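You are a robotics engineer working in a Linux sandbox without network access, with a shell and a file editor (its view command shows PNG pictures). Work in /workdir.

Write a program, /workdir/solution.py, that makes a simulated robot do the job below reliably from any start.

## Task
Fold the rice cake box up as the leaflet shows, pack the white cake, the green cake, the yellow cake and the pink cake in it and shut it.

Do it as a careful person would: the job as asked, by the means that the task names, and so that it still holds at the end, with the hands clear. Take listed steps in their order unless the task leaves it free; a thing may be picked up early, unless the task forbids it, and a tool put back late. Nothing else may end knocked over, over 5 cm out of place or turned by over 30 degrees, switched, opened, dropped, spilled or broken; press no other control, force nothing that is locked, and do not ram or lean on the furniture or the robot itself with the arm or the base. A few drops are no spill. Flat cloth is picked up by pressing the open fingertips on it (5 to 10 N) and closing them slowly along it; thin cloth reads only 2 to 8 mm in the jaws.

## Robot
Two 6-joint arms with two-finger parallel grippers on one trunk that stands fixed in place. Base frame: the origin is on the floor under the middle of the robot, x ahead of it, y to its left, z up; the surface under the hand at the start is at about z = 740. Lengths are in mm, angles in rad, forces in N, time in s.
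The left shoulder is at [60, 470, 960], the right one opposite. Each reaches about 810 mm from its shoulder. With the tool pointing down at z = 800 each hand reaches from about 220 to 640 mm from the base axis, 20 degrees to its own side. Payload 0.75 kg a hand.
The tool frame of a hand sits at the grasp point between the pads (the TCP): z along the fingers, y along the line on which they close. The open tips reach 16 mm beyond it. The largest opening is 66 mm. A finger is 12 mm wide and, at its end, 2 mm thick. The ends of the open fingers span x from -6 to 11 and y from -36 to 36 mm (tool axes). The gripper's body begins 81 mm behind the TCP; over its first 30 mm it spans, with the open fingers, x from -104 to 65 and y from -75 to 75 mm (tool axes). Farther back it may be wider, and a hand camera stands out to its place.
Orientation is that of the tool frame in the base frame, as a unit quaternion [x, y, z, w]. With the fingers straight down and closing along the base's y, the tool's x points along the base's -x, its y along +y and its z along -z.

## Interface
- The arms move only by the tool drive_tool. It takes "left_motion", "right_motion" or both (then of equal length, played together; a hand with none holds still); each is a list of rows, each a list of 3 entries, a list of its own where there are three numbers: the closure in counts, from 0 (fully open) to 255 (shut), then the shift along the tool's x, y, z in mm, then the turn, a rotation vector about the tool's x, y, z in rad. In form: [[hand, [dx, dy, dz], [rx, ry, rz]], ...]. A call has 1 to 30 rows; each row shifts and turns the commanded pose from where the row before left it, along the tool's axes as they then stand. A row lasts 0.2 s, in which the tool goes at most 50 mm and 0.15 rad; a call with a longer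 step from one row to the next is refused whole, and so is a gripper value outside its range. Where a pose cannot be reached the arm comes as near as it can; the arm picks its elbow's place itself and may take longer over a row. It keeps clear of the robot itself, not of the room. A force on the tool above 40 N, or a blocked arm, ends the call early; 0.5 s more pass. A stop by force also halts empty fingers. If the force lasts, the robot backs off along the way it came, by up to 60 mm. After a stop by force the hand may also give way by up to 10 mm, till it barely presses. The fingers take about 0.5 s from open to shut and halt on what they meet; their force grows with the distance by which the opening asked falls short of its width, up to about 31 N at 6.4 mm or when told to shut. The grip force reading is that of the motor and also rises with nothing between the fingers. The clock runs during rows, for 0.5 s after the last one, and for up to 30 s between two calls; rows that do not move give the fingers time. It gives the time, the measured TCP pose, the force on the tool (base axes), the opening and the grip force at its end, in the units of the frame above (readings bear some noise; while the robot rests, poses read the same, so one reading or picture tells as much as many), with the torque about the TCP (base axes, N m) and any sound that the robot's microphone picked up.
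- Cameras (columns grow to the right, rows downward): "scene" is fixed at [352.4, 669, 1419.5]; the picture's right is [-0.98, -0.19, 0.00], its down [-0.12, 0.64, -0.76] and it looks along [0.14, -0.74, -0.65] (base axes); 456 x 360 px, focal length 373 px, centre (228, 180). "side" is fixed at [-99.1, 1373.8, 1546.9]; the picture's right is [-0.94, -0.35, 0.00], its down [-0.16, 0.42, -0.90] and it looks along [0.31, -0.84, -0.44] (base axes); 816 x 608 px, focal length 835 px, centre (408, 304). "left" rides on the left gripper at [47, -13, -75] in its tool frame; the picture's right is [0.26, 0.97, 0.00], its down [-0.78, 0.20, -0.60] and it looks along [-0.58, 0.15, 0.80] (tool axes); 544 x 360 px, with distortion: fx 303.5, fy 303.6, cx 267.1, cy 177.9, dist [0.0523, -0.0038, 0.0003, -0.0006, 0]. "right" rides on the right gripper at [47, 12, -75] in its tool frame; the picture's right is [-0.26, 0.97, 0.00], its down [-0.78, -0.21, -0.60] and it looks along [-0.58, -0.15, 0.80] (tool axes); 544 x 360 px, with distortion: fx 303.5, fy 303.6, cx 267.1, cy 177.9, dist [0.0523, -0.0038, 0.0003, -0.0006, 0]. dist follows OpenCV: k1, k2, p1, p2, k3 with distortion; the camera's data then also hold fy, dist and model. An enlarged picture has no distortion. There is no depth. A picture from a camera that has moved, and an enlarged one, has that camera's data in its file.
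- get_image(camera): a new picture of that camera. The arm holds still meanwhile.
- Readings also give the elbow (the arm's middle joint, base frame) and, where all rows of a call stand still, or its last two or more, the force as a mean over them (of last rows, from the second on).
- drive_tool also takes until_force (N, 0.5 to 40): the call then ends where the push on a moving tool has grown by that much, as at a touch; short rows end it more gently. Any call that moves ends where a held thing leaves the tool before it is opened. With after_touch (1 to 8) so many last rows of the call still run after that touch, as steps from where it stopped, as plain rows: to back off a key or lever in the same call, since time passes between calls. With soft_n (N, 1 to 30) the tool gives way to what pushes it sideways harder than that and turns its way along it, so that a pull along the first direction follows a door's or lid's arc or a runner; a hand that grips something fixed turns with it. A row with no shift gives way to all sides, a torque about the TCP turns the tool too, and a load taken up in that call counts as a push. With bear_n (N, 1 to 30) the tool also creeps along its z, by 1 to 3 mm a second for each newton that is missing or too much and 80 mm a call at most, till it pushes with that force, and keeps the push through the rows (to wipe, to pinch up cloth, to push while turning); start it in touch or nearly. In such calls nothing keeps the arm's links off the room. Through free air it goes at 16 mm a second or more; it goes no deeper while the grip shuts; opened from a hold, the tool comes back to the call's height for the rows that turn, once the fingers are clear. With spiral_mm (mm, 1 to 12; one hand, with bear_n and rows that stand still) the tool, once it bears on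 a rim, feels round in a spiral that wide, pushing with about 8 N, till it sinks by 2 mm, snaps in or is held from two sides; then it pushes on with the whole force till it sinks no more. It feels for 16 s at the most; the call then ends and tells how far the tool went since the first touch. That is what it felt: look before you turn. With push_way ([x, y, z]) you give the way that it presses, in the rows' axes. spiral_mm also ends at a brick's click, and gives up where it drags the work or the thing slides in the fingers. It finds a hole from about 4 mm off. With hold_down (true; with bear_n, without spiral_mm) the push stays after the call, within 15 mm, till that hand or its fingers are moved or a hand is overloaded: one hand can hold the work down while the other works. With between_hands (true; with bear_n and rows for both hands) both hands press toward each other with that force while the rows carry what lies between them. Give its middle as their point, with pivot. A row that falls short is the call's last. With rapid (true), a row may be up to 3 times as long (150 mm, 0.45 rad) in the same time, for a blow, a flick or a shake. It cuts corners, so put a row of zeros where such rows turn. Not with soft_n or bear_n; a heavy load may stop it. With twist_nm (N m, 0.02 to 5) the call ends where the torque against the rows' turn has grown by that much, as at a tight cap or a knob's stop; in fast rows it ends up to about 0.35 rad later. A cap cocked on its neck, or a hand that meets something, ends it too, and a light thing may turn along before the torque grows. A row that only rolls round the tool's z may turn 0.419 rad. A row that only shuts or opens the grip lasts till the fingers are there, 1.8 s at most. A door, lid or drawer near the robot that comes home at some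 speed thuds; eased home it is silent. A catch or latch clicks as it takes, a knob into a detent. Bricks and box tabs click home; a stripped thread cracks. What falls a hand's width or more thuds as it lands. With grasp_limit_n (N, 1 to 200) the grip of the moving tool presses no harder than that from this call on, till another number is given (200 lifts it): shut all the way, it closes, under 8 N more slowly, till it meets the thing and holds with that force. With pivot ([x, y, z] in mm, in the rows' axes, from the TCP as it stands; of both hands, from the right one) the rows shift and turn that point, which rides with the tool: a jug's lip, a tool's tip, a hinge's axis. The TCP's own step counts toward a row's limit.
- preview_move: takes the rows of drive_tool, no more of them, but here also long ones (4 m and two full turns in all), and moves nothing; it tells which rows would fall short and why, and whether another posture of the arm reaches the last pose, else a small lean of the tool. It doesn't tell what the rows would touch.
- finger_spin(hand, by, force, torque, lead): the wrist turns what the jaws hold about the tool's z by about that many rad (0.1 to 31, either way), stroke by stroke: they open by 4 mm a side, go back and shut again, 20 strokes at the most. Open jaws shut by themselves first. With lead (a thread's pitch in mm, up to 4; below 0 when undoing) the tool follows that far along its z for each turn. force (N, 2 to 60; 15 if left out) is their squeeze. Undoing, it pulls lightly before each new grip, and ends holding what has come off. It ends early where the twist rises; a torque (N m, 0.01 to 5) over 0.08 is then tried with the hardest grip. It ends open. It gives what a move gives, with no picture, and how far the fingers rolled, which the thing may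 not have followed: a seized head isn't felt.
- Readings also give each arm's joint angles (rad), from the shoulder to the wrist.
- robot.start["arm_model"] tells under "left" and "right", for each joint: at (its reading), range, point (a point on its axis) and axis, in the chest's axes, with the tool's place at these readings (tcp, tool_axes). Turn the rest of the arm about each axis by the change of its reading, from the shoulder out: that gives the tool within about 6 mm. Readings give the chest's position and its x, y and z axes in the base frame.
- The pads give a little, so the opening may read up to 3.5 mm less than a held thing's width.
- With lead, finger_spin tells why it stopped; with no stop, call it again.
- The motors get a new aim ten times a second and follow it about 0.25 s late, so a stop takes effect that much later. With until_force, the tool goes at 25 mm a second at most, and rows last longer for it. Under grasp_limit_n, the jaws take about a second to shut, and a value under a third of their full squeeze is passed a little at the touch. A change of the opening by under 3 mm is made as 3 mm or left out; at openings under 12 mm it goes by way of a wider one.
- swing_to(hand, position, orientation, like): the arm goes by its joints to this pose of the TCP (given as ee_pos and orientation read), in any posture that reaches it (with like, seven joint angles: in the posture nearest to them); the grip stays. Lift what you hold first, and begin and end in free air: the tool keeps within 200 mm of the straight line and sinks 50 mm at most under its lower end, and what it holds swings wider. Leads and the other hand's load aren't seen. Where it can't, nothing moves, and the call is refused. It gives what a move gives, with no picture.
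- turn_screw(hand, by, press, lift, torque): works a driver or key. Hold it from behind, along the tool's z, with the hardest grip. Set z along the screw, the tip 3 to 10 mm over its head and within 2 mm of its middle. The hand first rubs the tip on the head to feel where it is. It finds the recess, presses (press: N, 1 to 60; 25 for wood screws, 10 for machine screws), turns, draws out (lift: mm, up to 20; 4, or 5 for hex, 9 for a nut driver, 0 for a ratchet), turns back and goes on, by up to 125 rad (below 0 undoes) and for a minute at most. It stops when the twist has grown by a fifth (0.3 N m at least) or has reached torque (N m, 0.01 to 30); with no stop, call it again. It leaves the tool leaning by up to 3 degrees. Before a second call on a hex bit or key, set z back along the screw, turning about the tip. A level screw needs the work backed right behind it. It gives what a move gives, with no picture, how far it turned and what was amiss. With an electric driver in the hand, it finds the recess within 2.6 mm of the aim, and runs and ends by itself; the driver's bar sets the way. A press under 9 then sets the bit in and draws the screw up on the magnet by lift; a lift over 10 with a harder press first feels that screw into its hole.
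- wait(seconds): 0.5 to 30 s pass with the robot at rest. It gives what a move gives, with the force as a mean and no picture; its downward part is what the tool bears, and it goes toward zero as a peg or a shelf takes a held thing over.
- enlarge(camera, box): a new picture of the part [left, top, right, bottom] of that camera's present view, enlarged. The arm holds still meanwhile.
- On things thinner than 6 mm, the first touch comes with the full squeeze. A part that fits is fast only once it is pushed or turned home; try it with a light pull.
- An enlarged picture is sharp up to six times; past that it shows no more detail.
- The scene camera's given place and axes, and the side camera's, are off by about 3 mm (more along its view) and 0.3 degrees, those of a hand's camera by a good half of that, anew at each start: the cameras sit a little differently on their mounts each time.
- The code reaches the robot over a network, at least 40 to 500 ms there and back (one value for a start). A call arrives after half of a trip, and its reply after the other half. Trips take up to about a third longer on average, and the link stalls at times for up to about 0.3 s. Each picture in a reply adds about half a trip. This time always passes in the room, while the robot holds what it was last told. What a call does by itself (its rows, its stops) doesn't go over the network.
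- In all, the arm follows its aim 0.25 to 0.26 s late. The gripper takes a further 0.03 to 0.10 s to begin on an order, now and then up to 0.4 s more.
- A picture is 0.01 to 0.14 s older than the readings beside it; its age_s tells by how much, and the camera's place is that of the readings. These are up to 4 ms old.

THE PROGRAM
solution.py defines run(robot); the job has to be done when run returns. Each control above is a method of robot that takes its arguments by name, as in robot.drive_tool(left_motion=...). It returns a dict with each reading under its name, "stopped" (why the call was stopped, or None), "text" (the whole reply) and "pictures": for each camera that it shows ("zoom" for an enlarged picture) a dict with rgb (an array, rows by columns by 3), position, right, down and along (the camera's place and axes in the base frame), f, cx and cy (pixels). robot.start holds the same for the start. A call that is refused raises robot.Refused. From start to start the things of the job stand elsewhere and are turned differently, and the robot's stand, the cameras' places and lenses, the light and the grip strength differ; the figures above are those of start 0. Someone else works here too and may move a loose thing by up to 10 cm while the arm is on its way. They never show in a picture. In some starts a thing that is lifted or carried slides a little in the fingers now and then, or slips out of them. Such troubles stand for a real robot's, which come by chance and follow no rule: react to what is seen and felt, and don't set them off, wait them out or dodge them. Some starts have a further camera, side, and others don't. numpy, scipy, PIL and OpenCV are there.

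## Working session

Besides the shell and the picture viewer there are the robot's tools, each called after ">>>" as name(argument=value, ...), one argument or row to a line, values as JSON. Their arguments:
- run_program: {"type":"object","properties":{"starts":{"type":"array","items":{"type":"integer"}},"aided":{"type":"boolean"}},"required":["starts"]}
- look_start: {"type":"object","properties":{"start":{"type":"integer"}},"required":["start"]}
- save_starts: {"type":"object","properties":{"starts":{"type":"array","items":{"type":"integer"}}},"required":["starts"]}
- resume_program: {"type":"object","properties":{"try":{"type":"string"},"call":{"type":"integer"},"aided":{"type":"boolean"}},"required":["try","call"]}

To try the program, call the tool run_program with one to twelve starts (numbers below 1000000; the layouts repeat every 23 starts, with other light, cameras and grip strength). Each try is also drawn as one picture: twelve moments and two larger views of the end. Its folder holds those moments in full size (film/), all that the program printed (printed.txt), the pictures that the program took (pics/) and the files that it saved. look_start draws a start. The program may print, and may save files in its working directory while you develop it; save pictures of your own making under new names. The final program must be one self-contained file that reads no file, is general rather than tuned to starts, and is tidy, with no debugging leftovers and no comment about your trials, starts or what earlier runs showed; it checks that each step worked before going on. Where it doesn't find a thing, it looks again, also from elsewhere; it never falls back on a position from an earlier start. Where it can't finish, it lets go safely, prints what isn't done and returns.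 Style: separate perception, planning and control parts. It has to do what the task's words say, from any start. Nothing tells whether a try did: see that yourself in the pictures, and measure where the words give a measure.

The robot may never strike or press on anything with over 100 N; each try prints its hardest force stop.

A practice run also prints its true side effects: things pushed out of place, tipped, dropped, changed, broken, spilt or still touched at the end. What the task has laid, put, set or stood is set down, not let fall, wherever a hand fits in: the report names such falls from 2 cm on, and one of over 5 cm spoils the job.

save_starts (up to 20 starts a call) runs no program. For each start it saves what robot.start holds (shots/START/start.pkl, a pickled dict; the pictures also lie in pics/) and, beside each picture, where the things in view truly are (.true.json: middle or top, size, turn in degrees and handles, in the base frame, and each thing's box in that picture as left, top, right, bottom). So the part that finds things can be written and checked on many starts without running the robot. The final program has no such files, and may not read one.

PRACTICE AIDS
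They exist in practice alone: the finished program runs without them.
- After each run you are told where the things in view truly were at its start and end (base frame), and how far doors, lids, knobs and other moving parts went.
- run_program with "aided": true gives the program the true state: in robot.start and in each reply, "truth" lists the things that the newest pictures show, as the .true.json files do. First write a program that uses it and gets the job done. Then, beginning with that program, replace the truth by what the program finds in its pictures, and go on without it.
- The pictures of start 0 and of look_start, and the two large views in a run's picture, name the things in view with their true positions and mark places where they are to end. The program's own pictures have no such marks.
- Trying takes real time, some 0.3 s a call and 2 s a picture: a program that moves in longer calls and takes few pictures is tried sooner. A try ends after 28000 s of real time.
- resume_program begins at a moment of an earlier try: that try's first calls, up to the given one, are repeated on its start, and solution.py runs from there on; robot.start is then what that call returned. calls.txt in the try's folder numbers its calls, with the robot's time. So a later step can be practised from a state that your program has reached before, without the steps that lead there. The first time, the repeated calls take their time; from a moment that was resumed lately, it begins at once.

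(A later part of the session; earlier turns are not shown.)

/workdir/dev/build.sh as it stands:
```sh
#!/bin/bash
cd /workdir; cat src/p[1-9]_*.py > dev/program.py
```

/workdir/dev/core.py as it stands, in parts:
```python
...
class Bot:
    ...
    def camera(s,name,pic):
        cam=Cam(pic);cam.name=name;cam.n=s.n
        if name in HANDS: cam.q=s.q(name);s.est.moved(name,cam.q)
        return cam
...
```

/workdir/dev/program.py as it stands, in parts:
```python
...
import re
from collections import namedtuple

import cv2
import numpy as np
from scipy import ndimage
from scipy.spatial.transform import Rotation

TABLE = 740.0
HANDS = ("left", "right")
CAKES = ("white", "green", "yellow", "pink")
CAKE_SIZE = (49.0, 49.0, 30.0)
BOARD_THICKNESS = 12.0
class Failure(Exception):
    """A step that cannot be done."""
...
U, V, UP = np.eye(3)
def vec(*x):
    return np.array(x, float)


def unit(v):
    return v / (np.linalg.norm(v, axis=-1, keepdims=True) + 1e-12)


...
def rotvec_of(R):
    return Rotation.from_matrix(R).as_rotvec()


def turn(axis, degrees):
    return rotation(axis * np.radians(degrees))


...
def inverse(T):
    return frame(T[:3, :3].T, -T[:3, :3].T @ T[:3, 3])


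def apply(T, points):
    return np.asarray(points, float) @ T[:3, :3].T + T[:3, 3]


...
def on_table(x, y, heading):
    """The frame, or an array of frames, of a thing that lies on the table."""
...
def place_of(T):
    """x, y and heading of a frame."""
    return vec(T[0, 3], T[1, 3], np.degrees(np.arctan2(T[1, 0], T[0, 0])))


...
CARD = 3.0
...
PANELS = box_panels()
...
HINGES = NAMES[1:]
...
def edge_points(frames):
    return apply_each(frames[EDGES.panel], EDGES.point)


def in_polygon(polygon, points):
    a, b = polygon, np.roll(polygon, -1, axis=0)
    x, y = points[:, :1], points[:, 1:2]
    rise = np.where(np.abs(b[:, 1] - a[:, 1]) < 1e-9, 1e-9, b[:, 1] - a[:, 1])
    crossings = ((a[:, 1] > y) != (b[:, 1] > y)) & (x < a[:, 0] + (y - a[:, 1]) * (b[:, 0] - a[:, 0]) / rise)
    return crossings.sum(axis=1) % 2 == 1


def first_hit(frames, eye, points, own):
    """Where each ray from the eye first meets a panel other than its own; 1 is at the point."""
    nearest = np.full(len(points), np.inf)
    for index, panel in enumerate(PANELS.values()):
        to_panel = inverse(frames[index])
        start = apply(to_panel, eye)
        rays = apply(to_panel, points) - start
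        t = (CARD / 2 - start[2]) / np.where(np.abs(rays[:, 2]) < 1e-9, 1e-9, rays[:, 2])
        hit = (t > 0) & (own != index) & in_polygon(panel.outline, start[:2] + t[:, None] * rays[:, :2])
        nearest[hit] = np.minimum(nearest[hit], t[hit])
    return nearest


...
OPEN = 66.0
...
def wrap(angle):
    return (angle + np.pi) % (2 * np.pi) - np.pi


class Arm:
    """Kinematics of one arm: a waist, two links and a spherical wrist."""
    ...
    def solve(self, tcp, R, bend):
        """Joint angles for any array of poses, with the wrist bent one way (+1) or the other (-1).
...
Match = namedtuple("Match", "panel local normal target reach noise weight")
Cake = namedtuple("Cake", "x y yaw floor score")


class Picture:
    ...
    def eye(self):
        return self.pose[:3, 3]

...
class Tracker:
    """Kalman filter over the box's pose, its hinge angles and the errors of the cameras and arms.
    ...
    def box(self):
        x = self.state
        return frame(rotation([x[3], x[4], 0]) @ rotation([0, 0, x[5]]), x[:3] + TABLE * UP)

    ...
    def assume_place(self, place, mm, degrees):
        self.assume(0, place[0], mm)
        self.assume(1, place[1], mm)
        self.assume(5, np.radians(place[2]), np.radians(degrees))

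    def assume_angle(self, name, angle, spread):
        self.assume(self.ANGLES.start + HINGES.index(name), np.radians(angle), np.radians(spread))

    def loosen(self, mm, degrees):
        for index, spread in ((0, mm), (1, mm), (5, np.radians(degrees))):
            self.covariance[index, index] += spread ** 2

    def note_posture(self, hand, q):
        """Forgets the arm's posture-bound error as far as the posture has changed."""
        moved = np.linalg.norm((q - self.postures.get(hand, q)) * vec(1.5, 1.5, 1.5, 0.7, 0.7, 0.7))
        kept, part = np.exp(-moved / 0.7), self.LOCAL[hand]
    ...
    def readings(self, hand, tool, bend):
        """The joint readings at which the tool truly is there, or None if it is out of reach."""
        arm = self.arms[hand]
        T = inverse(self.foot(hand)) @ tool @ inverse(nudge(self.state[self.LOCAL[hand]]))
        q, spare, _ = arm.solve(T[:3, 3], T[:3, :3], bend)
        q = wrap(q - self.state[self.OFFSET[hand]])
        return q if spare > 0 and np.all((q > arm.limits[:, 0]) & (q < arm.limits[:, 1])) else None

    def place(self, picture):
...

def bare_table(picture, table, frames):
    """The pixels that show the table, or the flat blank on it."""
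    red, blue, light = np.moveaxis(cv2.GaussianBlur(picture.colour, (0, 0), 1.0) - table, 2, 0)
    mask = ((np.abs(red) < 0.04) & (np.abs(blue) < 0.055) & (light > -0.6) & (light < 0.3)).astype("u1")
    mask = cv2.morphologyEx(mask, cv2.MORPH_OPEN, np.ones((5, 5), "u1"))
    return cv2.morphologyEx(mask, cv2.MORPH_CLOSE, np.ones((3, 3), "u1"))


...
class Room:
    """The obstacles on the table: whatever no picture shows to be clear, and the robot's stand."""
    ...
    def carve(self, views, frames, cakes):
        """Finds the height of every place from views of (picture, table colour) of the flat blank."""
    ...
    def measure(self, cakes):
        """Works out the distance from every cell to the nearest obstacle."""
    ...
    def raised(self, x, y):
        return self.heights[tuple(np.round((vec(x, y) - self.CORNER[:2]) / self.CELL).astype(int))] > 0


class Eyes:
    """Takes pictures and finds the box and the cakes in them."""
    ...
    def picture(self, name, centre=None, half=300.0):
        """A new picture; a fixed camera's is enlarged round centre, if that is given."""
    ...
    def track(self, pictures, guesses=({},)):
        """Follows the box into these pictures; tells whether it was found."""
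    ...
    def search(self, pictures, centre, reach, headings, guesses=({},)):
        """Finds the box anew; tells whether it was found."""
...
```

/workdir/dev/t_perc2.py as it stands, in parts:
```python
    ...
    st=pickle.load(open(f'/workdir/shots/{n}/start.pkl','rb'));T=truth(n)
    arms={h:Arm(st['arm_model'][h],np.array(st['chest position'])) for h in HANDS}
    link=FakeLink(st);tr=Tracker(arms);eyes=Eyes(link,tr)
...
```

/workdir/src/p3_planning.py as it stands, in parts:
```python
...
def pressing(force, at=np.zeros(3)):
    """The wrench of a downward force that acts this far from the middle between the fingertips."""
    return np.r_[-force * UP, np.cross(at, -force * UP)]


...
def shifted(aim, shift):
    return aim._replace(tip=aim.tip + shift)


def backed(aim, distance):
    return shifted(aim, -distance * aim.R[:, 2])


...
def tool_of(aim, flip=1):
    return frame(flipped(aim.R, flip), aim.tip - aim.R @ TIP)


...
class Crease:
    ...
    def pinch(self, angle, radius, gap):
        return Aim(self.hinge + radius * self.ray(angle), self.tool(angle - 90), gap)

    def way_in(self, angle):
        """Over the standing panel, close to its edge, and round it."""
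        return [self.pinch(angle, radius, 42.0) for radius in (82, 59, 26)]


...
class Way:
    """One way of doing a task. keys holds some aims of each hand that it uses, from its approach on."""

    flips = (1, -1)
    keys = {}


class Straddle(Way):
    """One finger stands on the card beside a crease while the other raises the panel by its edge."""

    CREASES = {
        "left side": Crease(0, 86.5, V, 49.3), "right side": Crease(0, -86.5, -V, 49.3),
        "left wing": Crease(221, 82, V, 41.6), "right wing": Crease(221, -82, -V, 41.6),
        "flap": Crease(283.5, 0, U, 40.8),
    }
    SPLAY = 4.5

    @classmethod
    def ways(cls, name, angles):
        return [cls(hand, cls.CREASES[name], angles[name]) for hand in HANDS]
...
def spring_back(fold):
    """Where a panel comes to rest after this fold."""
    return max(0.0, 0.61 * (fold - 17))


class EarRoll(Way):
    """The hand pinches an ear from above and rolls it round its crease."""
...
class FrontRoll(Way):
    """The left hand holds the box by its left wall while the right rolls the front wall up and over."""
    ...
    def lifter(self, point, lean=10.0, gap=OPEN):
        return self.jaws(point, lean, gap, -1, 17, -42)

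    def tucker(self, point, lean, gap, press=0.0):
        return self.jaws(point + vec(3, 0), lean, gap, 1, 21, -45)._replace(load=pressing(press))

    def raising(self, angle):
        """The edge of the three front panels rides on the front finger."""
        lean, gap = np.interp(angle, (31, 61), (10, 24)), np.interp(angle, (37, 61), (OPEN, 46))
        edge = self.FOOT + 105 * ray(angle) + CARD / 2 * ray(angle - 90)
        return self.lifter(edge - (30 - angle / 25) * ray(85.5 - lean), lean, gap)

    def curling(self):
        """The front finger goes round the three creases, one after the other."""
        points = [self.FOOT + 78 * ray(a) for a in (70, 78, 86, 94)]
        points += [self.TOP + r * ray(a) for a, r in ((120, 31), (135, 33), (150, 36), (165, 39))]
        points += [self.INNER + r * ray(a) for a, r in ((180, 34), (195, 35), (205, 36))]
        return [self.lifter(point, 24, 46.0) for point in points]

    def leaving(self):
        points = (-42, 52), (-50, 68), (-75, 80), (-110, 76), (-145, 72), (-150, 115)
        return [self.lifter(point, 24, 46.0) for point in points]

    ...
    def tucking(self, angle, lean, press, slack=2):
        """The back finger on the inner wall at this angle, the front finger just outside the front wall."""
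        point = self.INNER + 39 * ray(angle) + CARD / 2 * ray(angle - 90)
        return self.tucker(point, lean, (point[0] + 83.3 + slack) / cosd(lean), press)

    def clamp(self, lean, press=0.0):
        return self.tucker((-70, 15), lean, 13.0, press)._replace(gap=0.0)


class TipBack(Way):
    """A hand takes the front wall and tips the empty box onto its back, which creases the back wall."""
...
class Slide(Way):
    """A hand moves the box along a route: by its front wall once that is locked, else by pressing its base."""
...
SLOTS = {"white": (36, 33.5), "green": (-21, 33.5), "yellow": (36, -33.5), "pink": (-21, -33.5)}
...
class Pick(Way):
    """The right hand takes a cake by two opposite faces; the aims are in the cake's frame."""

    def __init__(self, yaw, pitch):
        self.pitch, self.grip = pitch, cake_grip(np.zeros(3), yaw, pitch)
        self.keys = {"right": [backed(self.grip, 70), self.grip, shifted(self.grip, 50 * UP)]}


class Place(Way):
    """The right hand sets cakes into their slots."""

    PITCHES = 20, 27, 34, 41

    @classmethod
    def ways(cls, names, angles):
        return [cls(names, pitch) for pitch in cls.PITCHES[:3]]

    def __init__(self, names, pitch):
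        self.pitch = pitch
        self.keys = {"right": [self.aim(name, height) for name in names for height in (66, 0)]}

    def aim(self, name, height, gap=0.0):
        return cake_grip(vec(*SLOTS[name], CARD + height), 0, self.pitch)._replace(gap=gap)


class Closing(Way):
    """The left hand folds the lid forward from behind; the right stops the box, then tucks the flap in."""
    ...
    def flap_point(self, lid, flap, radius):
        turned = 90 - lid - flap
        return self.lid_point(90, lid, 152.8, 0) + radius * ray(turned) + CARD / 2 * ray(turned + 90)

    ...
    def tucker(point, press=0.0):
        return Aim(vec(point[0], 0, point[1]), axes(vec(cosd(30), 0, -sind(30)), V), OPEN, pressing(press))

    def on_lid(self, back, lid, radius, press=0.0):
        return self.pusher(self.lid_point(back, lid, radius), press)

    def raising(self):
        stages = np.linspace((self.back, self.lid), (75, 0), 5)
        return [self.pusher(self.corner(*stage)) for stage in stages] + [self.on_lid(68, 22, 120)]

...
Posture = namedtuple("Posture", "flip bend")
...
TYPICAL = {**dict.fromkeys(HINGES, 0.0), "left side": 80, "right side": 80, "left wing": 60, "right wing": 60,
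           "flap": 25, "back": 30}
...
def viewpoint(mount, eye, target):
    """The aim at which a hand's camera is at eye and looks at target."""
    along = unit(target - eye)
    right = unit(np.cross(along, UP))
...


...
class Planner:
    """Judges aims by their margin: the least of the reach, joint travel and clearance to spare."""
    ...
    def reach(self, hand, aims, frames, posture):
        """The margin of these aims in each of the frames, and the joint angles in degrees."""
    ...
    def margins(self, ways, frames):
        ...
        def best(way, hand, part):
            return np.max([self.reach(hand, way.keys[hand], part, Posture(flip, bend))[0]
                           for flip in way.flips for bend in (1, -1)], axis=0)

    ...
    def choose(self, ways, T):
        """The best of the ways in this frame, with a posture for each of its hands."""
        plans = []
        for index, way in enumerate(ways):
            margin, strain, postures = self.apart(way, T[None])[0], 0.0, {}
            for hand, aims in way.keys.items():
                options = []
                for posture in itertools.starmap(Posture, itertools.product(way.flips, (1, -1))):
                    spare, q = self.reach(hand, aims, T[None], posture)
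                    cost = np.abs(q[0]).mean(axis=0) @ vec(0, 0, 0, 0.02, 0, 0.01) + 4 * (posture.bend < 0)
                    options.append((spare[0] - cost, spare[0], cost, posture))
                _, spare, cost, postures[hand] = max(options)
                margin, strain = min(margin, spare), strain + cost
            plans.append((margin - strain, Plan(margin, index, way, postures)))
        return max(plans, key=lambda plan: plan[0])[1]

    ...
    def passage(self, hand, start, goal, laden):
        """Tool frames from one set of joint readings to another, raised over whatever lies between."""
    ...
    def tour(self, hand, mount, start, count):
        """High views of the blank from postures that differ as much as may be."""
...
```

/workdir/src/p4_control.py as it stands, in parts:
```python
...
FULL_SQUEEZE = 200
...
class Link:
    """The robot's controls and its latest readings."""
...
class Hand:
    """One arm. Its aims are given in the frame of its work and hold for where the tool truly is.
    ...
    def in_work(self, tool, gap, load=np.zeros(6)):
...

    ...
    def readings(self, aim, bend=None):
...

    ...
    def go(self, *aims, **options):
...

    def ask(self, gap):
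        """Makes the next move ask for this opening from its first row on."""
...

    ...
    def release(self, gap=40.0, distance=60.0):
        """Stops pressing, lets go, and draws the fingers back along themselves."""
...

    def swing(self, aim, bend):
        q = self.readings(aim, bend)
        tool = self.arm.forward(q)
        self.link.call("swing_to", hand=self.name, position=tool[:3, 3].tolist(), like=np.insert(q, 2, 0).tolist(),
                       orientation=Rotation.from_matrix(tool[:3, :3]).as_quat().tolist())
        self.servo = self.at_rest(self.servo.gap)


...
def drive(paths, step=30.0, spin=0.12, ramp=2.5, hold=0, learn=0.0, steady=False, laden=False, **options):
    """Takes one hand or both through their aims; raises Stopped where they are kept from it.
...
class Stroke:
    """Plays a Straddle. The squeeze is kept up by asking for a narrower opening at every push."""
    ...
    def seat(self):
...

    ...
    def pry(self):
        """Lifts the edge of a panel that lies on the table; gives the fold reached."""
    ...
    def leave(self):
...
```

```bash
cd /workdir; python3 - <<'E'
import re
p='src/p1_model.py';s=open(p).read()
s=s.replace("from collections import namedtuple\n","from collections import namedtuple\nfrom functools import partial\n")
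s=s.replace("from scipy.spatial.transform import Rotation\n","from scipy.spatial import cKDTree\nfrom scipy.spatial.transform import Rotation\n")
s=s.replace('''def first_hit(frames''','''def face_points(frames, spacing=10):
    """Points all over the box: along its edges and on a grid across its panels."""
    grid = np.mgrid[-190:330:spacing, -135:136:spacing, 3:4].reshape(3, -1).T
    faces = [apply(T, grid[in_polygon(panel.outline, grid)]) for T, panel in zip(frames, PANELS.values())]
    return np.vstack([edge_points(frames), *faces])


def first_hit(frames''')
open(p,'w').write(s)
p='src/p2_perception.py';s=open(p).read()
s=s.replace('''truly is there, or None if it is out of reach."""''','''truly is there, or as near as it can come."""''')
s=s.replace('''        q, spare, _ = arm.solve(T[:3, 3], T[:3, :3], bend)
        q = wrap(q - self.state[self.OFFSET[hand]])
        return q if spare > 0 and np.all((q > arm.limits[:, 0]) & (q < arm.limits[:, 1])) else None
''','''        q = wrap(arm.solve(T[:3, 3], T[:3, :3], bend)[0] - self.state[self.OFFSET[hand]])
        return np.clip(q, arm.limits[:, 0] + 0.02, arm.limits[:, 1] - 0.02)
''')
s=s.replace('''    def loosen(self, mm, degrees):
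        for index, spread in ((0, mm), (1, mm), (5, np.radians(degrees))):
            self.covariance[index, index] += spread ** 2
''','''    def loosen(self, mm, degrees):
        """Allows for the box having shifted and turned, and for its raised panels having given a little."""
        spread = np.zeros(len(self.state))
        spread[[0, 1, 5]] = mm, mm, np.radians(degrees)
        spread[self.ANGLES] = np.radians(1.5) * (np.abs(self.state[self.ANGLES]) > np.radians(2))
        self.covariance += np.diag(spread ** 2)
''')
s=s.replace("def bare_table(picture, table, frames):\n    \"\"\"The pixels that show the table, or the flat blank on it.\"\"\"","def bare_table(picture, table):\n    \"\"\"The pixels that show the table.\"\"\"").replace("bare_table(picture, table, frames)","bare_table(picture, table)")
open(p,'w').write(s)
p='src/p3_planning.py';s=open(p).read()
s=s.replace("    flips = (1, -1)\n    keys = {}","    flips = bends = (1, -1)\n    keys = {}")
s=s.replace("for flip in way.flips for bend in (1, -1)]","for flip in way.flips for bend in way.bends]").replace("itertools.product(way.flips, (1, -1))","itertools.product(way.flips, way.bends)")
s=s.replace('''the aims are in the cake's frame."""
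''','''the aims are in the cake's frame."""

    flips = bends = (1,)
''').replace("    PITCHES = 20, 27, 34, 41\n","    flips = bends = (1,)\n    PITCHES = 13, 20, 27, 34, 41\n").replace("cls.PITCHES[:3]","cls.PITCHES[1:-1]")
open(p,'w').write(s)
p='src/p4_control.py';s=open(p).read()
s=s.replace('''    def swing(self, aim, bend):
        q = self.readings(aim, bend)
''','''    def swing(self, q):
''')
open(p,'w').write(s)
E
cat > src/p5_job.py <<'E'


# ======================================================================================
# The job
# ======================================================================================

class Workplace:
    """Both hands and all cameras at the table: looking, getting to the work, and making room for it."""

    LOOKOUTS = {"left": vec(290, 430, TABLE + 330), "right": vec(290, -260, TABLE + 330)}

    def __init__(self, robot):
        self.link = Link(robot)
        chest = np.array(robot.start["chest position"])
        self.tracker = Tracker({name: Arm(robot.start["arm_model"][name], chest) for name in HANDS})
        self.eyes, self.room = Eyes(self.link, self.tracker), Room()
        self.planner = Planner(self.tracker, self.room)
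        self.hands = {name: Hand(name, self.link, self.tracker) for name in HANDS}
        self.agenda = []

    @property
    def angles(self):
        return self.tracker.angles

    @property
    def locked(self):
        """Whether the inner wall stands upright inside the front wall."""
        angles = self.angles
        return angles["front"] > 80 and angles["front"] + angles["top"] + angles["inner"] > 255

    def travel(self, hand, aim, T=np.eye(4), posture=Posture(1, 1), laden=False):
        """Takes the hand through free air to an aim in the frame T."""
        hand.frame, hand.flip = T, posture.flip
        goal = hand.readings(aim, posture.bend)
        if goal[4] * hand.servo.q[4] < 0:
            self.pass_to(hand, self.aloft(hand, hand.servo.q), aim.gap, laden)
            hand.swing(self.aloft(hand, goal))
        self.pass_to(hand, goal, aim.gap, laden)

    def aloft(self, hand, q):
        """The same posture with the shoulder raised till the hand is well above the box."""
        q = q.copy()
        while self.tracker.tool(hand.name, q)[2, 3] < TABLE + 225:
            q[1] -= 0.03
        return q

    def pass_to(self, hand, q, gap, laden):
        tools = self.planner.passage(hand.name, hand.servo.q, q, laden)
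        hand.go(*[hand.in_work(tool, gap) for tool in tools], step=45, spin=0.14, ramp=10, learn=0.6, laden=laden)

    def view(self, hand, eye, target):
        """Points the hand's camera from eye at target, unless it does so already."""
        aim, tool = viewpoint(self.eyes.mounts[hand.name], eye, target), hand.tool
        if np.linalg.norm(tool[:3, 3] - tool_of(aim)[:3, 3]) > 35 or np.linalg.norm(rotvec_of(aim.R.T @ tool[:3, :3])) > 0.25:
            self.travel(hand, aim)

    def park(self, *names):
        """Takes these hands out of the way, to where they watch the box."""
        for name in names:
            self.view(self.hands[name], self.LOOKOUTS[name], edge_points(self.tracker.frames).mean(axis=0))

    def look(self, guesses=({},), cameras=HANDS):
        """Finds the box without moving the hands; tells whether that worked."""
        self.tracker.loosen(4, 1.5)
        pictures = self.eyes.pictures(cameras)
        if self.eyes.track(pictures, guesses):
            return True
        pictures += self.eyes.pictures([name for name in (*HANDS, *self.eyes.fixed) if name not in cameras], 450)
        place = place_of(self.tracker.box)
        return self.eyes.search(pictures, place, 140, place[2] + np.arange(-60, 61, 4), guesses)

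    def see(self, guesses=({},), cameras=HANDS):
        """Finds the box, from elsewhere if need be."""
        if self.look(guesses, cameras):
            return
        for shift in (vec(0, 0, 0), vec(110, 0, 30)):
            for name, hand in self.hands.items():
                self.view(hand, self.LOOKOUTS[name] + shift, apply(self.tracker.box, 50 * U))
            if self.look(guesses):
                return
        raise Failure("the box cannot be found")

    def reach_for(self, plan, names):
        """Brings these hands to the start of the plan and looks; tells whether the box is as planned."""
        self.park(*[name for name in HANDS if name not in names])
        for name in names:
            self.travel(self.hands[name], plan.way.keys[name][0], self.tracker.box, plan.postures[name])
        self.see(cameras=HANDS if len(names) == 1 else (*HANDS, "scene"))
        for name in names:
            hand, start = self.hands[name], plan.way.keys[name][0]
            hand.frame = self.tracker.box
            if np.linalg.norm(hand.aim.tip - start.tip) > 18 or np.linalg.norm(rotvec_of(start.R.T @ hand.aim.R)) > 0.15:
                return False
        return True

    def approach(self, task, names=None):
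        """Gets to the start of a task; gives the plan, fitted to the panels as they were last seen."""
        for _ in range(4):
            plan = self.make_room(task)
            if self.reach_for(plan, names or list(plan.way.keys)):
                return plan._replace(way=task(self.angles)[plan.index])
        raise Failure("the box does not stay in its place")

    def make_room(self, task):
        """Moves the box if the task cannot be done where it is; gives the plan for the task."""
        for _ in range(4):
            ways = task(self.angles)
            plan = self.planner.choose(ways, self.tracker.box)
            if plan.margin >= Planner.ENOUGH:
                return plan
            route = self.planner.route([ways] + [later(TYPICAL) for later in self.agenda])
            if len(route) < 2:
                break
            while len(route) > 1:
                route = self.slide(route)
        plan = self.planner.choose(task(self.angles), self.tracker.box)
        if plan.margin < 0:
            raise Failure("there is no place within reach to work on the box")
        return plan

    def slides(self, route):
        moves = inverse(self.tracker.box) @ on_table(*route[1:].T)
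        return [Slide(name, self.locked, moves) for name in HANDS]

    def slide(self, route):
        """Moves the box along as much of the route as one grip allows; gives the rest of the route."""
        for count in range(len(route), 1, -1):
            plan = self.planner.choose(self.slides(route[:count]), self.tracker.box)
            if plan.margin > (6 if count > 2 else -5):
                break
        else:
            raise Failure("the box is out of reach")
        name, = plan.way.keys
        if not self.reach_for(plan, [name]):
            return []
        hand, way = self.hands[name], self.slides(route[:count])[plan.index]
        path = [aim._replace(gap=0.0 if self.locked else OPEN) for aim in way.keys[name][2:-1]]
        if self.locked:
            hand.pinch(way.way_in)
            press = 0.0
        else:
            hand.go(way.way_in[1], learn=0.8)
            press = 9.0
            hand.go(path[0], path[0]._replace(load=pressing(press)), step=4, ramp=4)
        hold = inverse(hand.tool) @ self.tracker.box
        drag = 0.3 * press * unit(np.diff([aim.tip for aim in path], axis=0))
        hand.go(*[aim._replace(load=pressing(press) + np.r_[f, 0, 0, 0]) for aim, f in zip(path[1:], drag)],
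                step=15, spin=0.08, hold=1)
        self.tracker.assume_place(place_of(hand.tool @ hold), 6, 4)
        hand.servo = hand.servo._replace(load=np.zeros(6))
        hand.go(hand.in_work(hand.tool, hand.servo.gap))
        hand.release(distance=80 - hand.aim.tip[2])
        self.see()
        astray = np.abs(place_of(inverse(on_table(*route[count - 1])) @ self.tracker.box)) > (20, 20, 10)
        return [] if astray.any() else route[count - 1:]

    def free_hands(self):
        """After a stop: opens the hands and draws them back."""
        for hand in self.hands.values():
            if hand.tool[2, 3] < TABLE + 220:
                try:
                    hand.release(min(OPEN, hand.gap + 14), 20)
                    hand.go(shifted(backed(hand.aim, 25), 35 * UP))
                except Stopped:
                    continue


class Job(Workplace):
    """The steps of the job. Each does its work again until the cameras show it done."""

    def __init__(self, robot):
        super().__init__(robot)
        self.cakes = {}

    def steps(self):
        """What is to be done, each with its method and the task that needs room."""
        def panel(name, **rests):
            return f"raising the {name}", partial(self.raise_panel, name, **rests), partial(Straddle.ways, name)

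        ears = [f"{side} {end} ear" for end in ("front", "back") for side in HANDS]
        return [
            ("finding the blank", self.survey, None),
            *[panel(f"{side} side", wanted=81, enough=72, fold=160) for side in HANDS],
            *[(f"folding in the {name}", partial(self.fold_ear, name), partial(EarRoll.ways, name)) for name in ears],
            ("locking the front wall", self.lock_front, FrontRoll.ways),
            *[panel(f"{side} wing", wanted=86, enough=82, fold=169) for side in HANDS],
            panel("flap", wanted=60, enough=52, fold=135),
            ("creasing the back wall", self.crease_back, TipBack.ways),
            *[(f"packing the {name} cake", partial(self.pack, name), partial(Place.ways, [name])) for name in CAKES],
            ("shutting the lid", self.shut, Closing.ways),
        ]

    def persist(self, attempt, done, tries, guesses=lambda: ({},)):
        """Makes attempts until done() holds; tells whether it does in the end."""
        for count in range(tries):
            if done():
                return True
            try:
                attempt(count)
            except Stopped:
                self.free_hands()
                self.tracker.loosen(10, 5)
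                self.see(guesses())
        return done()

    # ---- finding things ----------------------------------------------------------------

    def survey(self):
        """Finds the blank, the arms' errors, the cakes and the obstacles."""
        eyes, everywhere = self.eyes, (vec(400, 100), 270, np.arange(-180, 180, 5))
        pictures = list(eyes.fixed.values())
        if not eyes.search(pictures, *everywhere):
            for name, hand in self.hands.items():
                self.view(hand, self.LOOKOUTS[name], vec(400, 100, TABLE))
            if not eyes.search([eyes.picture(name) for name in (*HANDS, *eyes.fixed)], *everywhere):
                raise Failure("the blank cannot be found")
        self.park(*HANDS)
        for name, hand in self.hands.items():
            for aim in [None] + self.planner.tour(name, eyes.mounts[name], hand.servo.q, 4):
                if aim:
                    self.travel(hand, aim)
                views = eyes.pictures([name, "scene"])
                pictures.append(views[0])
                if not eyes.track(views):
                    self.see()
            self.park(name)
        pictures += self.survey_cakes(pictures)
        self.room.carve(eyes.views(pictures), self.tracker.frames, list(self.cakes.values()))

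    def survey_cakes(self, pictures):
        """Notes where the cakes are; gives the further pictures that this took."""
        def on_board(x, y):
            return TABLE + BOARD_THICKNESS

        finds = [self.eyes.find_cake(name, pictures, vec(430, 0), 450, on_board) for name in ("yellow", "green")]
        centre = np.mean([cake[:2] for cake in finds if cake] or [(430, -200)], axis=0)
        closer = [self.view_from_above(centre, turned) for turned in (-35, 35)]
        finds = {name: self.eyes.find_cake(name, closer, centre, 200, on_board) for name in CAKES}
        self.cakes = {name: cake for name, cake in finds.items() if cake}
        return closer

    def view_from_above(self, place, turned=0.0):
        """A picture of this place by the right hand's camera."""
        hand, target = self.hands["right"], vec(*place[:2], TABLE)
        away = (target - hand.arm.shoulder) * vec(1, 1, 0)
        back = max(170, np.linalg.norm(away) - 430)
        self.view(hand, target - back * turn(UP, turned * 170 / back) @ unit(away) + 300 * UP, target)
        return self.eyes.picture("right")

    def inside(self, x, y, spare=0.0):
        u, v, _ = apply(inverse(self.tracker.box), (x, y, TABLE))
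        return abs(u - 1.6) < 77 - spare and abs(v) < 85 - spare

    def floor_at(self, x, y):
        return TABLE + (CARD if self.inside(x, y) else BOARD_THICKNESS if self.room.raised(x, y) else 0)

    def find_cake(self, name):
        """Looks for the cake where it was last seen, then farther and from elsewhere."""
        last = vec(*self.cakes[name][:2]) if name in self.cakes else vec(430, -150)
        cake = self.eyes.find_cake(name, [self.view_from_above(last)], last, 140, self.floor_at)
        for place in (last, self.tracker.box[:2, 3], vec(400, -250)):
            if cake is None:
                pictures = [self.view_from_above(place, 30), *map(self.eyes.picture, ("left", *self.eyes.fixed))]
                cake = self.eyes.find_cake(name, pictures, place, 330, self.floor_at)
        if cake is None:
            raise Failure(f"the {name} cake cannot be found")
        self.cakes[name] = cake

    # ---- folding -----------------------------------------------------------------------

    def raise_panel(self, name, wanted, enough, fold):
        """Folds a side, a wing or the flap beyond upright till it rests at the wanted angle."""
        def guesses(*rests):
            ears = {ear: (min(self.angles[ear], -12), 14) for ear in HINGES if PANELS[ear].parent == name}
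            return [{name: (rest, 7), **(ears if rest > 60 else {})} for rest in rests]

        def attempt(count):
            plan = self.approach(partial(Straddle.ways, name))
            way, (hand,) = plan.way, plan.way.keys
            stroke = Stroke(self.hands[hand], way)
            stroke.seat()
            rest = max(way.angle, spring_back(stroke.pry() if way.flat else stroke.fold(fold)))
            stroke.leave()
            self.tracker.loosen(5, 2)
            self.see(guesses(rest, *([(rest + way.angle) / 2] if rest > way.angle + 25 else []), way.angle))

        self.persist(attempt, lambda: self.angles[name] >= enough, 8, lambda: guesses(self.angles[name], 25, 50, 75))
        self.persist(attempt, lambda: not enough <= self.angles[name] < wanted, 2, lambda: guesses(self.angles[name]))
        if self.angles[name] < enough:
            raise Failure(f"the {name} does not stay up")

    def fold_ear(self, name):
        def attempt(count):
            way = self.approach(partial(EarRoll.ways, name)).way
            hand = self.hands[next(iter(way.keys))]
            hand.pinch([way.aim(way.angle, 36.0, 28), way.aim(way.angle, 36.0)])
            fold = min(160 + 3 * count, 166)
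            hand.go(*map(way.aim, np.linspace(way.angle, fold, 22)[1:]), spin=0.149, hold=1)
            hand.go(*map(way.aim, np.linspace(fold, 92, 9)[1:]), spin=0.149)
            hand.release(30.0, 48)
            self.tracker.loosen(6, 4)
            self.see([{name: (angle, 8)} for angle in (80, 55, way.angle)])

        def guesses():
            return [{name: (angle, 10)} for angle in (self.angles[name], 25, 55, 80)]

        if not self.persist(attempt, lambda: self.angles[name] >= 77, 4, guesses) and self.angles[name] < 70:
            raise Failure(f"the {name} does not stay in")

    def lock_front(self):
        """Rolls the front wall up and over the ears, and clicks the inner wall's tabs into their slots."""
        left, right = self.hands.values()

        def stages(*rests):
            return [dict(zip(("front", "top", "inner"), ((a, spread) for a in angles))) for *angles, spread in rests]

        flat, curled, loose, home = (3, 0, 0, 5), (50, 45, 2, 8), (54, 55, 33, 9), (90, 82, 98, 3)

        def attempt(count):
            plan = self.approach(FrontRoll.ways, ["left"])
            way, wall = plan.way, self.angles["left side"]
            left.pinch(way.way_in)
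            left.go(way.hold(0))
            self.tracker.assume_angle("left side", 90, 2)
            self.travel(right, way.over, left.frame, plan.postures["right"])
            self.look(cameras=("right", "scene"))
            right.frame = self.tracker.box
            if self.angles["top"] + self.angles["inner"] < 50:
                self.curl_front(way)
            clicks = self.link.clicks
            self.tuck_front(way)
            left.release()
            self.tracker.assume_angle("left side", max(wall, 84), 4)
            self.see(stages(home) if self.link.clicks >= clicks + 2 else stages(home, loose, curled, flat))

        if not self.persist(attempt, lambda: self.locked, 4, lambda: stages(loose, curled, flat, home)):
            raise Failure("the inner wall does not click in")

    def curl_front(self, way):
        left, right = self.hands.values()
        left.go(way.hold(8), spin=0.05, hold=1)
        right.go(way.lifter((-196, 22)), learn=0.8)
        right.go(way.lifter((-190, 9)), learn=0.5)
        drive({left: [way.hold(tilt) for tilt in (8, 3, 0)],
               right: [way.lifter((-178, 9)), way.raising(21), way.raising(25)]}, step=6)
        right.go(*map(way.raising, range(31, 62, 6)), *way.curling(), step=9)
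        right.go(*way.leaving(), step=20)

    def tuck_front(self, way):
        right, entering = self.hands["right"], way.entering()
        right.go(*entering[:2], learn=0.8)
        right.go(*entering[2:], step=10)
        right.go(*[way.tucking(*stage) for stage in ((195, 17, 3), (210, 12, 6), (220, 8, 6))], step=5, hold=1)
        right.go(*[way.tucking(*stage) for stage in ((230, 4, 5), (240, 0, 5), (248, 0, 4))], step=4, hold=1)
        right.ask(0.0)
        right.go(way.clamp(0, 2), hold=1, grasp_limit_n=FULL_SQUEEZE)
        right.go(way.clamp(8), spin=0.05, hold=1)
        right.go(way.clamp(-2, 3), spin=0.05, hold=1)
        right.release(40.0, 70)

    def crease_back(self):
        def guesses():
            return [{"back": (back, 7), "lid": (2, 3)} for back in (30, 10, 48)]

        def attempt(count):
            way = self.approach(TipBack.ways).way
            hand = self.hands[next(iter(way.keys))]
            hand.pinch(way.way_in)
            hand.go(*[way.aim(angle, 4) for angle in np.linspace(0, 97, 15)[1:]], hold=2)
            hand.go(*[way.aim(angle, angle / 25) for angle in np.linspace(97, 0, 13)[1:]], spin=0.149, hold=1)
            hand.release()
            self.tracker.loosen(8, 3)
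            self.see(guesses())

        if not self.persist(attempt, lambda: self.angles["back"] >= 20, 3, guesses):
            raise Failure("the back wall does not take a crease")

    # ---- packing -----------------------------------------------------------------------

    def packed(self, name):
        return name in self.cakes and self.inside(*self.cakes[name][:2], spare=22)

    def pack(self, name):
        def attempt(count):
            self.make_room(partial(Place.ways, [name]))
            self.park("left")
            self.find_cake(name)
            if not self.packed(name):
                pick = self.pick_up(name)
                if pick:
                    self.set_down(name, pick)

        if not self.persist(attempt, lambda: self.packed(name), 6):
            raise Failure(f"the {name} cake does not get into the box")
        self.room.measure([cake for other, cake in self.cakes.items() if not self.packed(other)])

    def pick_up(self, name):
        """Takes the cake with a lean that also suits its slot; gives the plan, or None if it has not got it."""
        hand, cake = self.hands["right"], self.cakes[name]
        self.room.measure([other for key, other in self.cakes.items() if key != name and not self.packed(key)])
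        options = []
        for pitch in Place.PITCHES:
            plan = self.planner.choose([Pick(yaw, pitch) for yaw in (0, 90, 180, 270)], cake.frame)
            margin = min(plan.margin, self.planner.choose([Place([name], pitch)], self.tracker.box).margin)
            options.append((min(margin, Planner.COMFORT) - abs(pitch - 22) / 5, margin, pitch, plan))
        _, margin, _, plan = max(options)
        if margin < -5:
            raise Failure(f"the {name} cake is out of reach")
        over, grip, lifted = plan.way.keys["right"]
        self.travel(hand, over, cake.frame)
        seen = self.eyes.find_cake(name, [self.eyes.picture("right")], cake, 40, self.floor_at)
        if seen is None or np.hypot(seen.x - cake.x, seen.y - cake.y) > 20:
            return None
        self.cakes[name] = seen._replace(yaw=cake.yaw + (seen.yaw - cake.yaw + 45) % 90 - 45)
        hand.frame = self.cakes[name].frame
        hand.go(backed(grip, 32), learn=0.8)
        hand.go(grip, step=12, learn=0.6)
        hand.grip(0.0, 8, grasp_limit_n=3)
        if not CAKE_SIZE[0] - 6 < hand.gap < CAKE_SIZE[0] + 6:
            hand.release(OPEN, 70)
            return None
        hand.go(lifted._replace(gap=0.0), step=20, laden=True)
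        return plan

    def set_down(self, name, pick):
        """Sets the held cake into its slot, or back where it was if the slot is no longer within reach."""
        hand, way, home = self.hands["right"], Place([name], pick.way.pitch), self.cakes[name].frame
        for _ in range(3):
            self.travel(hand, way.aim(name, 66), self.tracker.box, laden=True)
            if not self.look() or self.planner.choose([way], self.tracker.box).margin < -5:
                break
            hand.frame = self.tracker.box
            if np.linalg.norm(hand.aim.tip - way.aim(name, 66).tip) < 12:
                hand.go(way.aim(name, 52), way.aim(name, 12), step=15, learn=0.6, laden=True)
                self.lower(way.aim(name, 1))
                self.look()
                slot = apply(self.tracker.box, (*SLOTS[name], 0))
                self.cakes[name] = self.eyes.find_cake(name, self.eyes.pictures(HANDS), slot, 40, self.floor_at) \
                    or self.cakes[name]
                return
        self.travel(hand, pick.way.keys["right"][2]._replace(gap=0.0), home, laden=True)
        self.lower(pick.way.grip._replace(gap=0.0))
        self.see()

    def lower(self, aim):
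        hand = self.hands["right"]
        hand.go(aim, step=5, laden=True)
        hand.grip(hand.gap + 7)
        hand.go(shifted(hand.aim, 18 * UP), shifted(hand.aim, 85 * UP), step=15, learn=0.6)

    # ---- shutting ----------------------------------------------------------------------

    def shut(self):
        left, right = self.hands.values()

        def guesses():
            stages = (88, 93, 88, 3), (75, 70, 75, 7), (62, 45, 72, 8), (55, 20, 72, 8), (35, 5, 72, 8)
            return [dict(zip(("back", "lid", "flap"), ((a, spread) for a in angles))) for *angles, spread in stages]

        def attempt(count):
            way = self.approach(Closing.ways).way
            drive({left: [way.behind], right: [way.tucker((-98, 38))]}, learn=0.8)
            right.go(way.tucker((-87, 36)), step=10, learn=0.5)
            left.go(*way.raising(), way.on_lid(70, 22, 44), step=16)
            left.go(*[way.on_lid(*stage) for stage in ((82, 26, 44), (90, 32, 45), (91, 45, 48))], step=8)
            left.go(way.on_lid(91, 55, 52), way.on_lid(91, 62, 53), step=6, hold=1)
            self.tracker.assume_angle("back", 90, 2)
            self.tracker.assume_angle("lid", 60, 5)
            if self.look(cameras=(*HANDS, "scene")):
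                left.frame = right.frame = self.tracker.box
            self.tuck_flap(way, self.angles["back"] + self.angles["lid"] - 90, self.angles["flap"])
            self.park(*HANDS)
            self.see(guesses(), (*HANDS, "scene"))

        if not self.persist(attempt, lambda: self.angles["back"] > 82 and self.angles["back"] + self.angles["lid"] > 175,
                            3, guesses):
            raise Failure("the lid does not stay shut")

    def tuck_flap(self, way, lid, flap):
        left, right = self.hands.values()

        def on_flap(*stage):
            return way.tucker(way.flap_point(*stage))

        touch = way.flap_point(lid, flap, 25)
        right.go(*map(way.tucker, ((-98, 50), touch + (-30, 0), touch + (-8, 6))), step=15, learn=0.6)
        right.go(*[on_flap(lid + 4 * k, flap + (110 - flap) * k, 25) for k in (0, 0.5, 1)], step=6, hold=1)
        drive({left: [way.on_lid(90, 70, 52), way.on_lid(90, 78, 50)],
               right: [on_flap(72, 108, 24), on_flap(79, 103, 17)]}, step=5, hold=1)
        drive({left: [way.on_lid(90, 82, 50, 1), way.on_lid(90, 84, 50, 1)],
               right: [way.tucker((-85, 66)), way.tucker((-100, 75))]}, step=5, hold=1)
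        right.go(way.tucker((-80, 100)), way.tucker((-50, 85)), step=15, learn=0.6)
        right.go(way.tucker((-50, 55), 2), step=6, hold=1)
        left.go(*way.away(), step=15)
        right.go(way.tucker((-55, 80)), way.tucker((-120, 150)), step=15)


def run(robot):
    job = Job(robot)
    steps = job.steps()
    for number, (_, step, _) in enumerate(steps):
        job.agenda = [task for _, _, task in steps[number:] if task]
        try:
            step()
        except (Failure, Stopped, robot.Refused) as trouble:
            job.free_hands()
            print(f"Given up: {trouble}. Not done: {', '.join(what for what, _, _ in steps[number:])}.")
            return
    print("The box is folded, packed and shut.")
E
python3 - <<'E'
p='/workdir/src/p2_perception.py';s=open(p).read()
s=s.replace('''Cake = namedtuple("Cake", "x y yaw floor score")
''','''

class Cake(namedtuple("Cake", "x y yaw floor score")):
    @property
    def frame(self):
        return frame(turn(UP, self.yaw), (self.x, self.y, self.floor))
''')
open(p,'w').write(s)
E
dev/build.sh; python3 -c "import sys;sys.path.insert(0,'dev');import program"; python3 -m pyflakes dev/program.py 2>&1 | head
```

```text
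python3.13: No module named pyflakes
```

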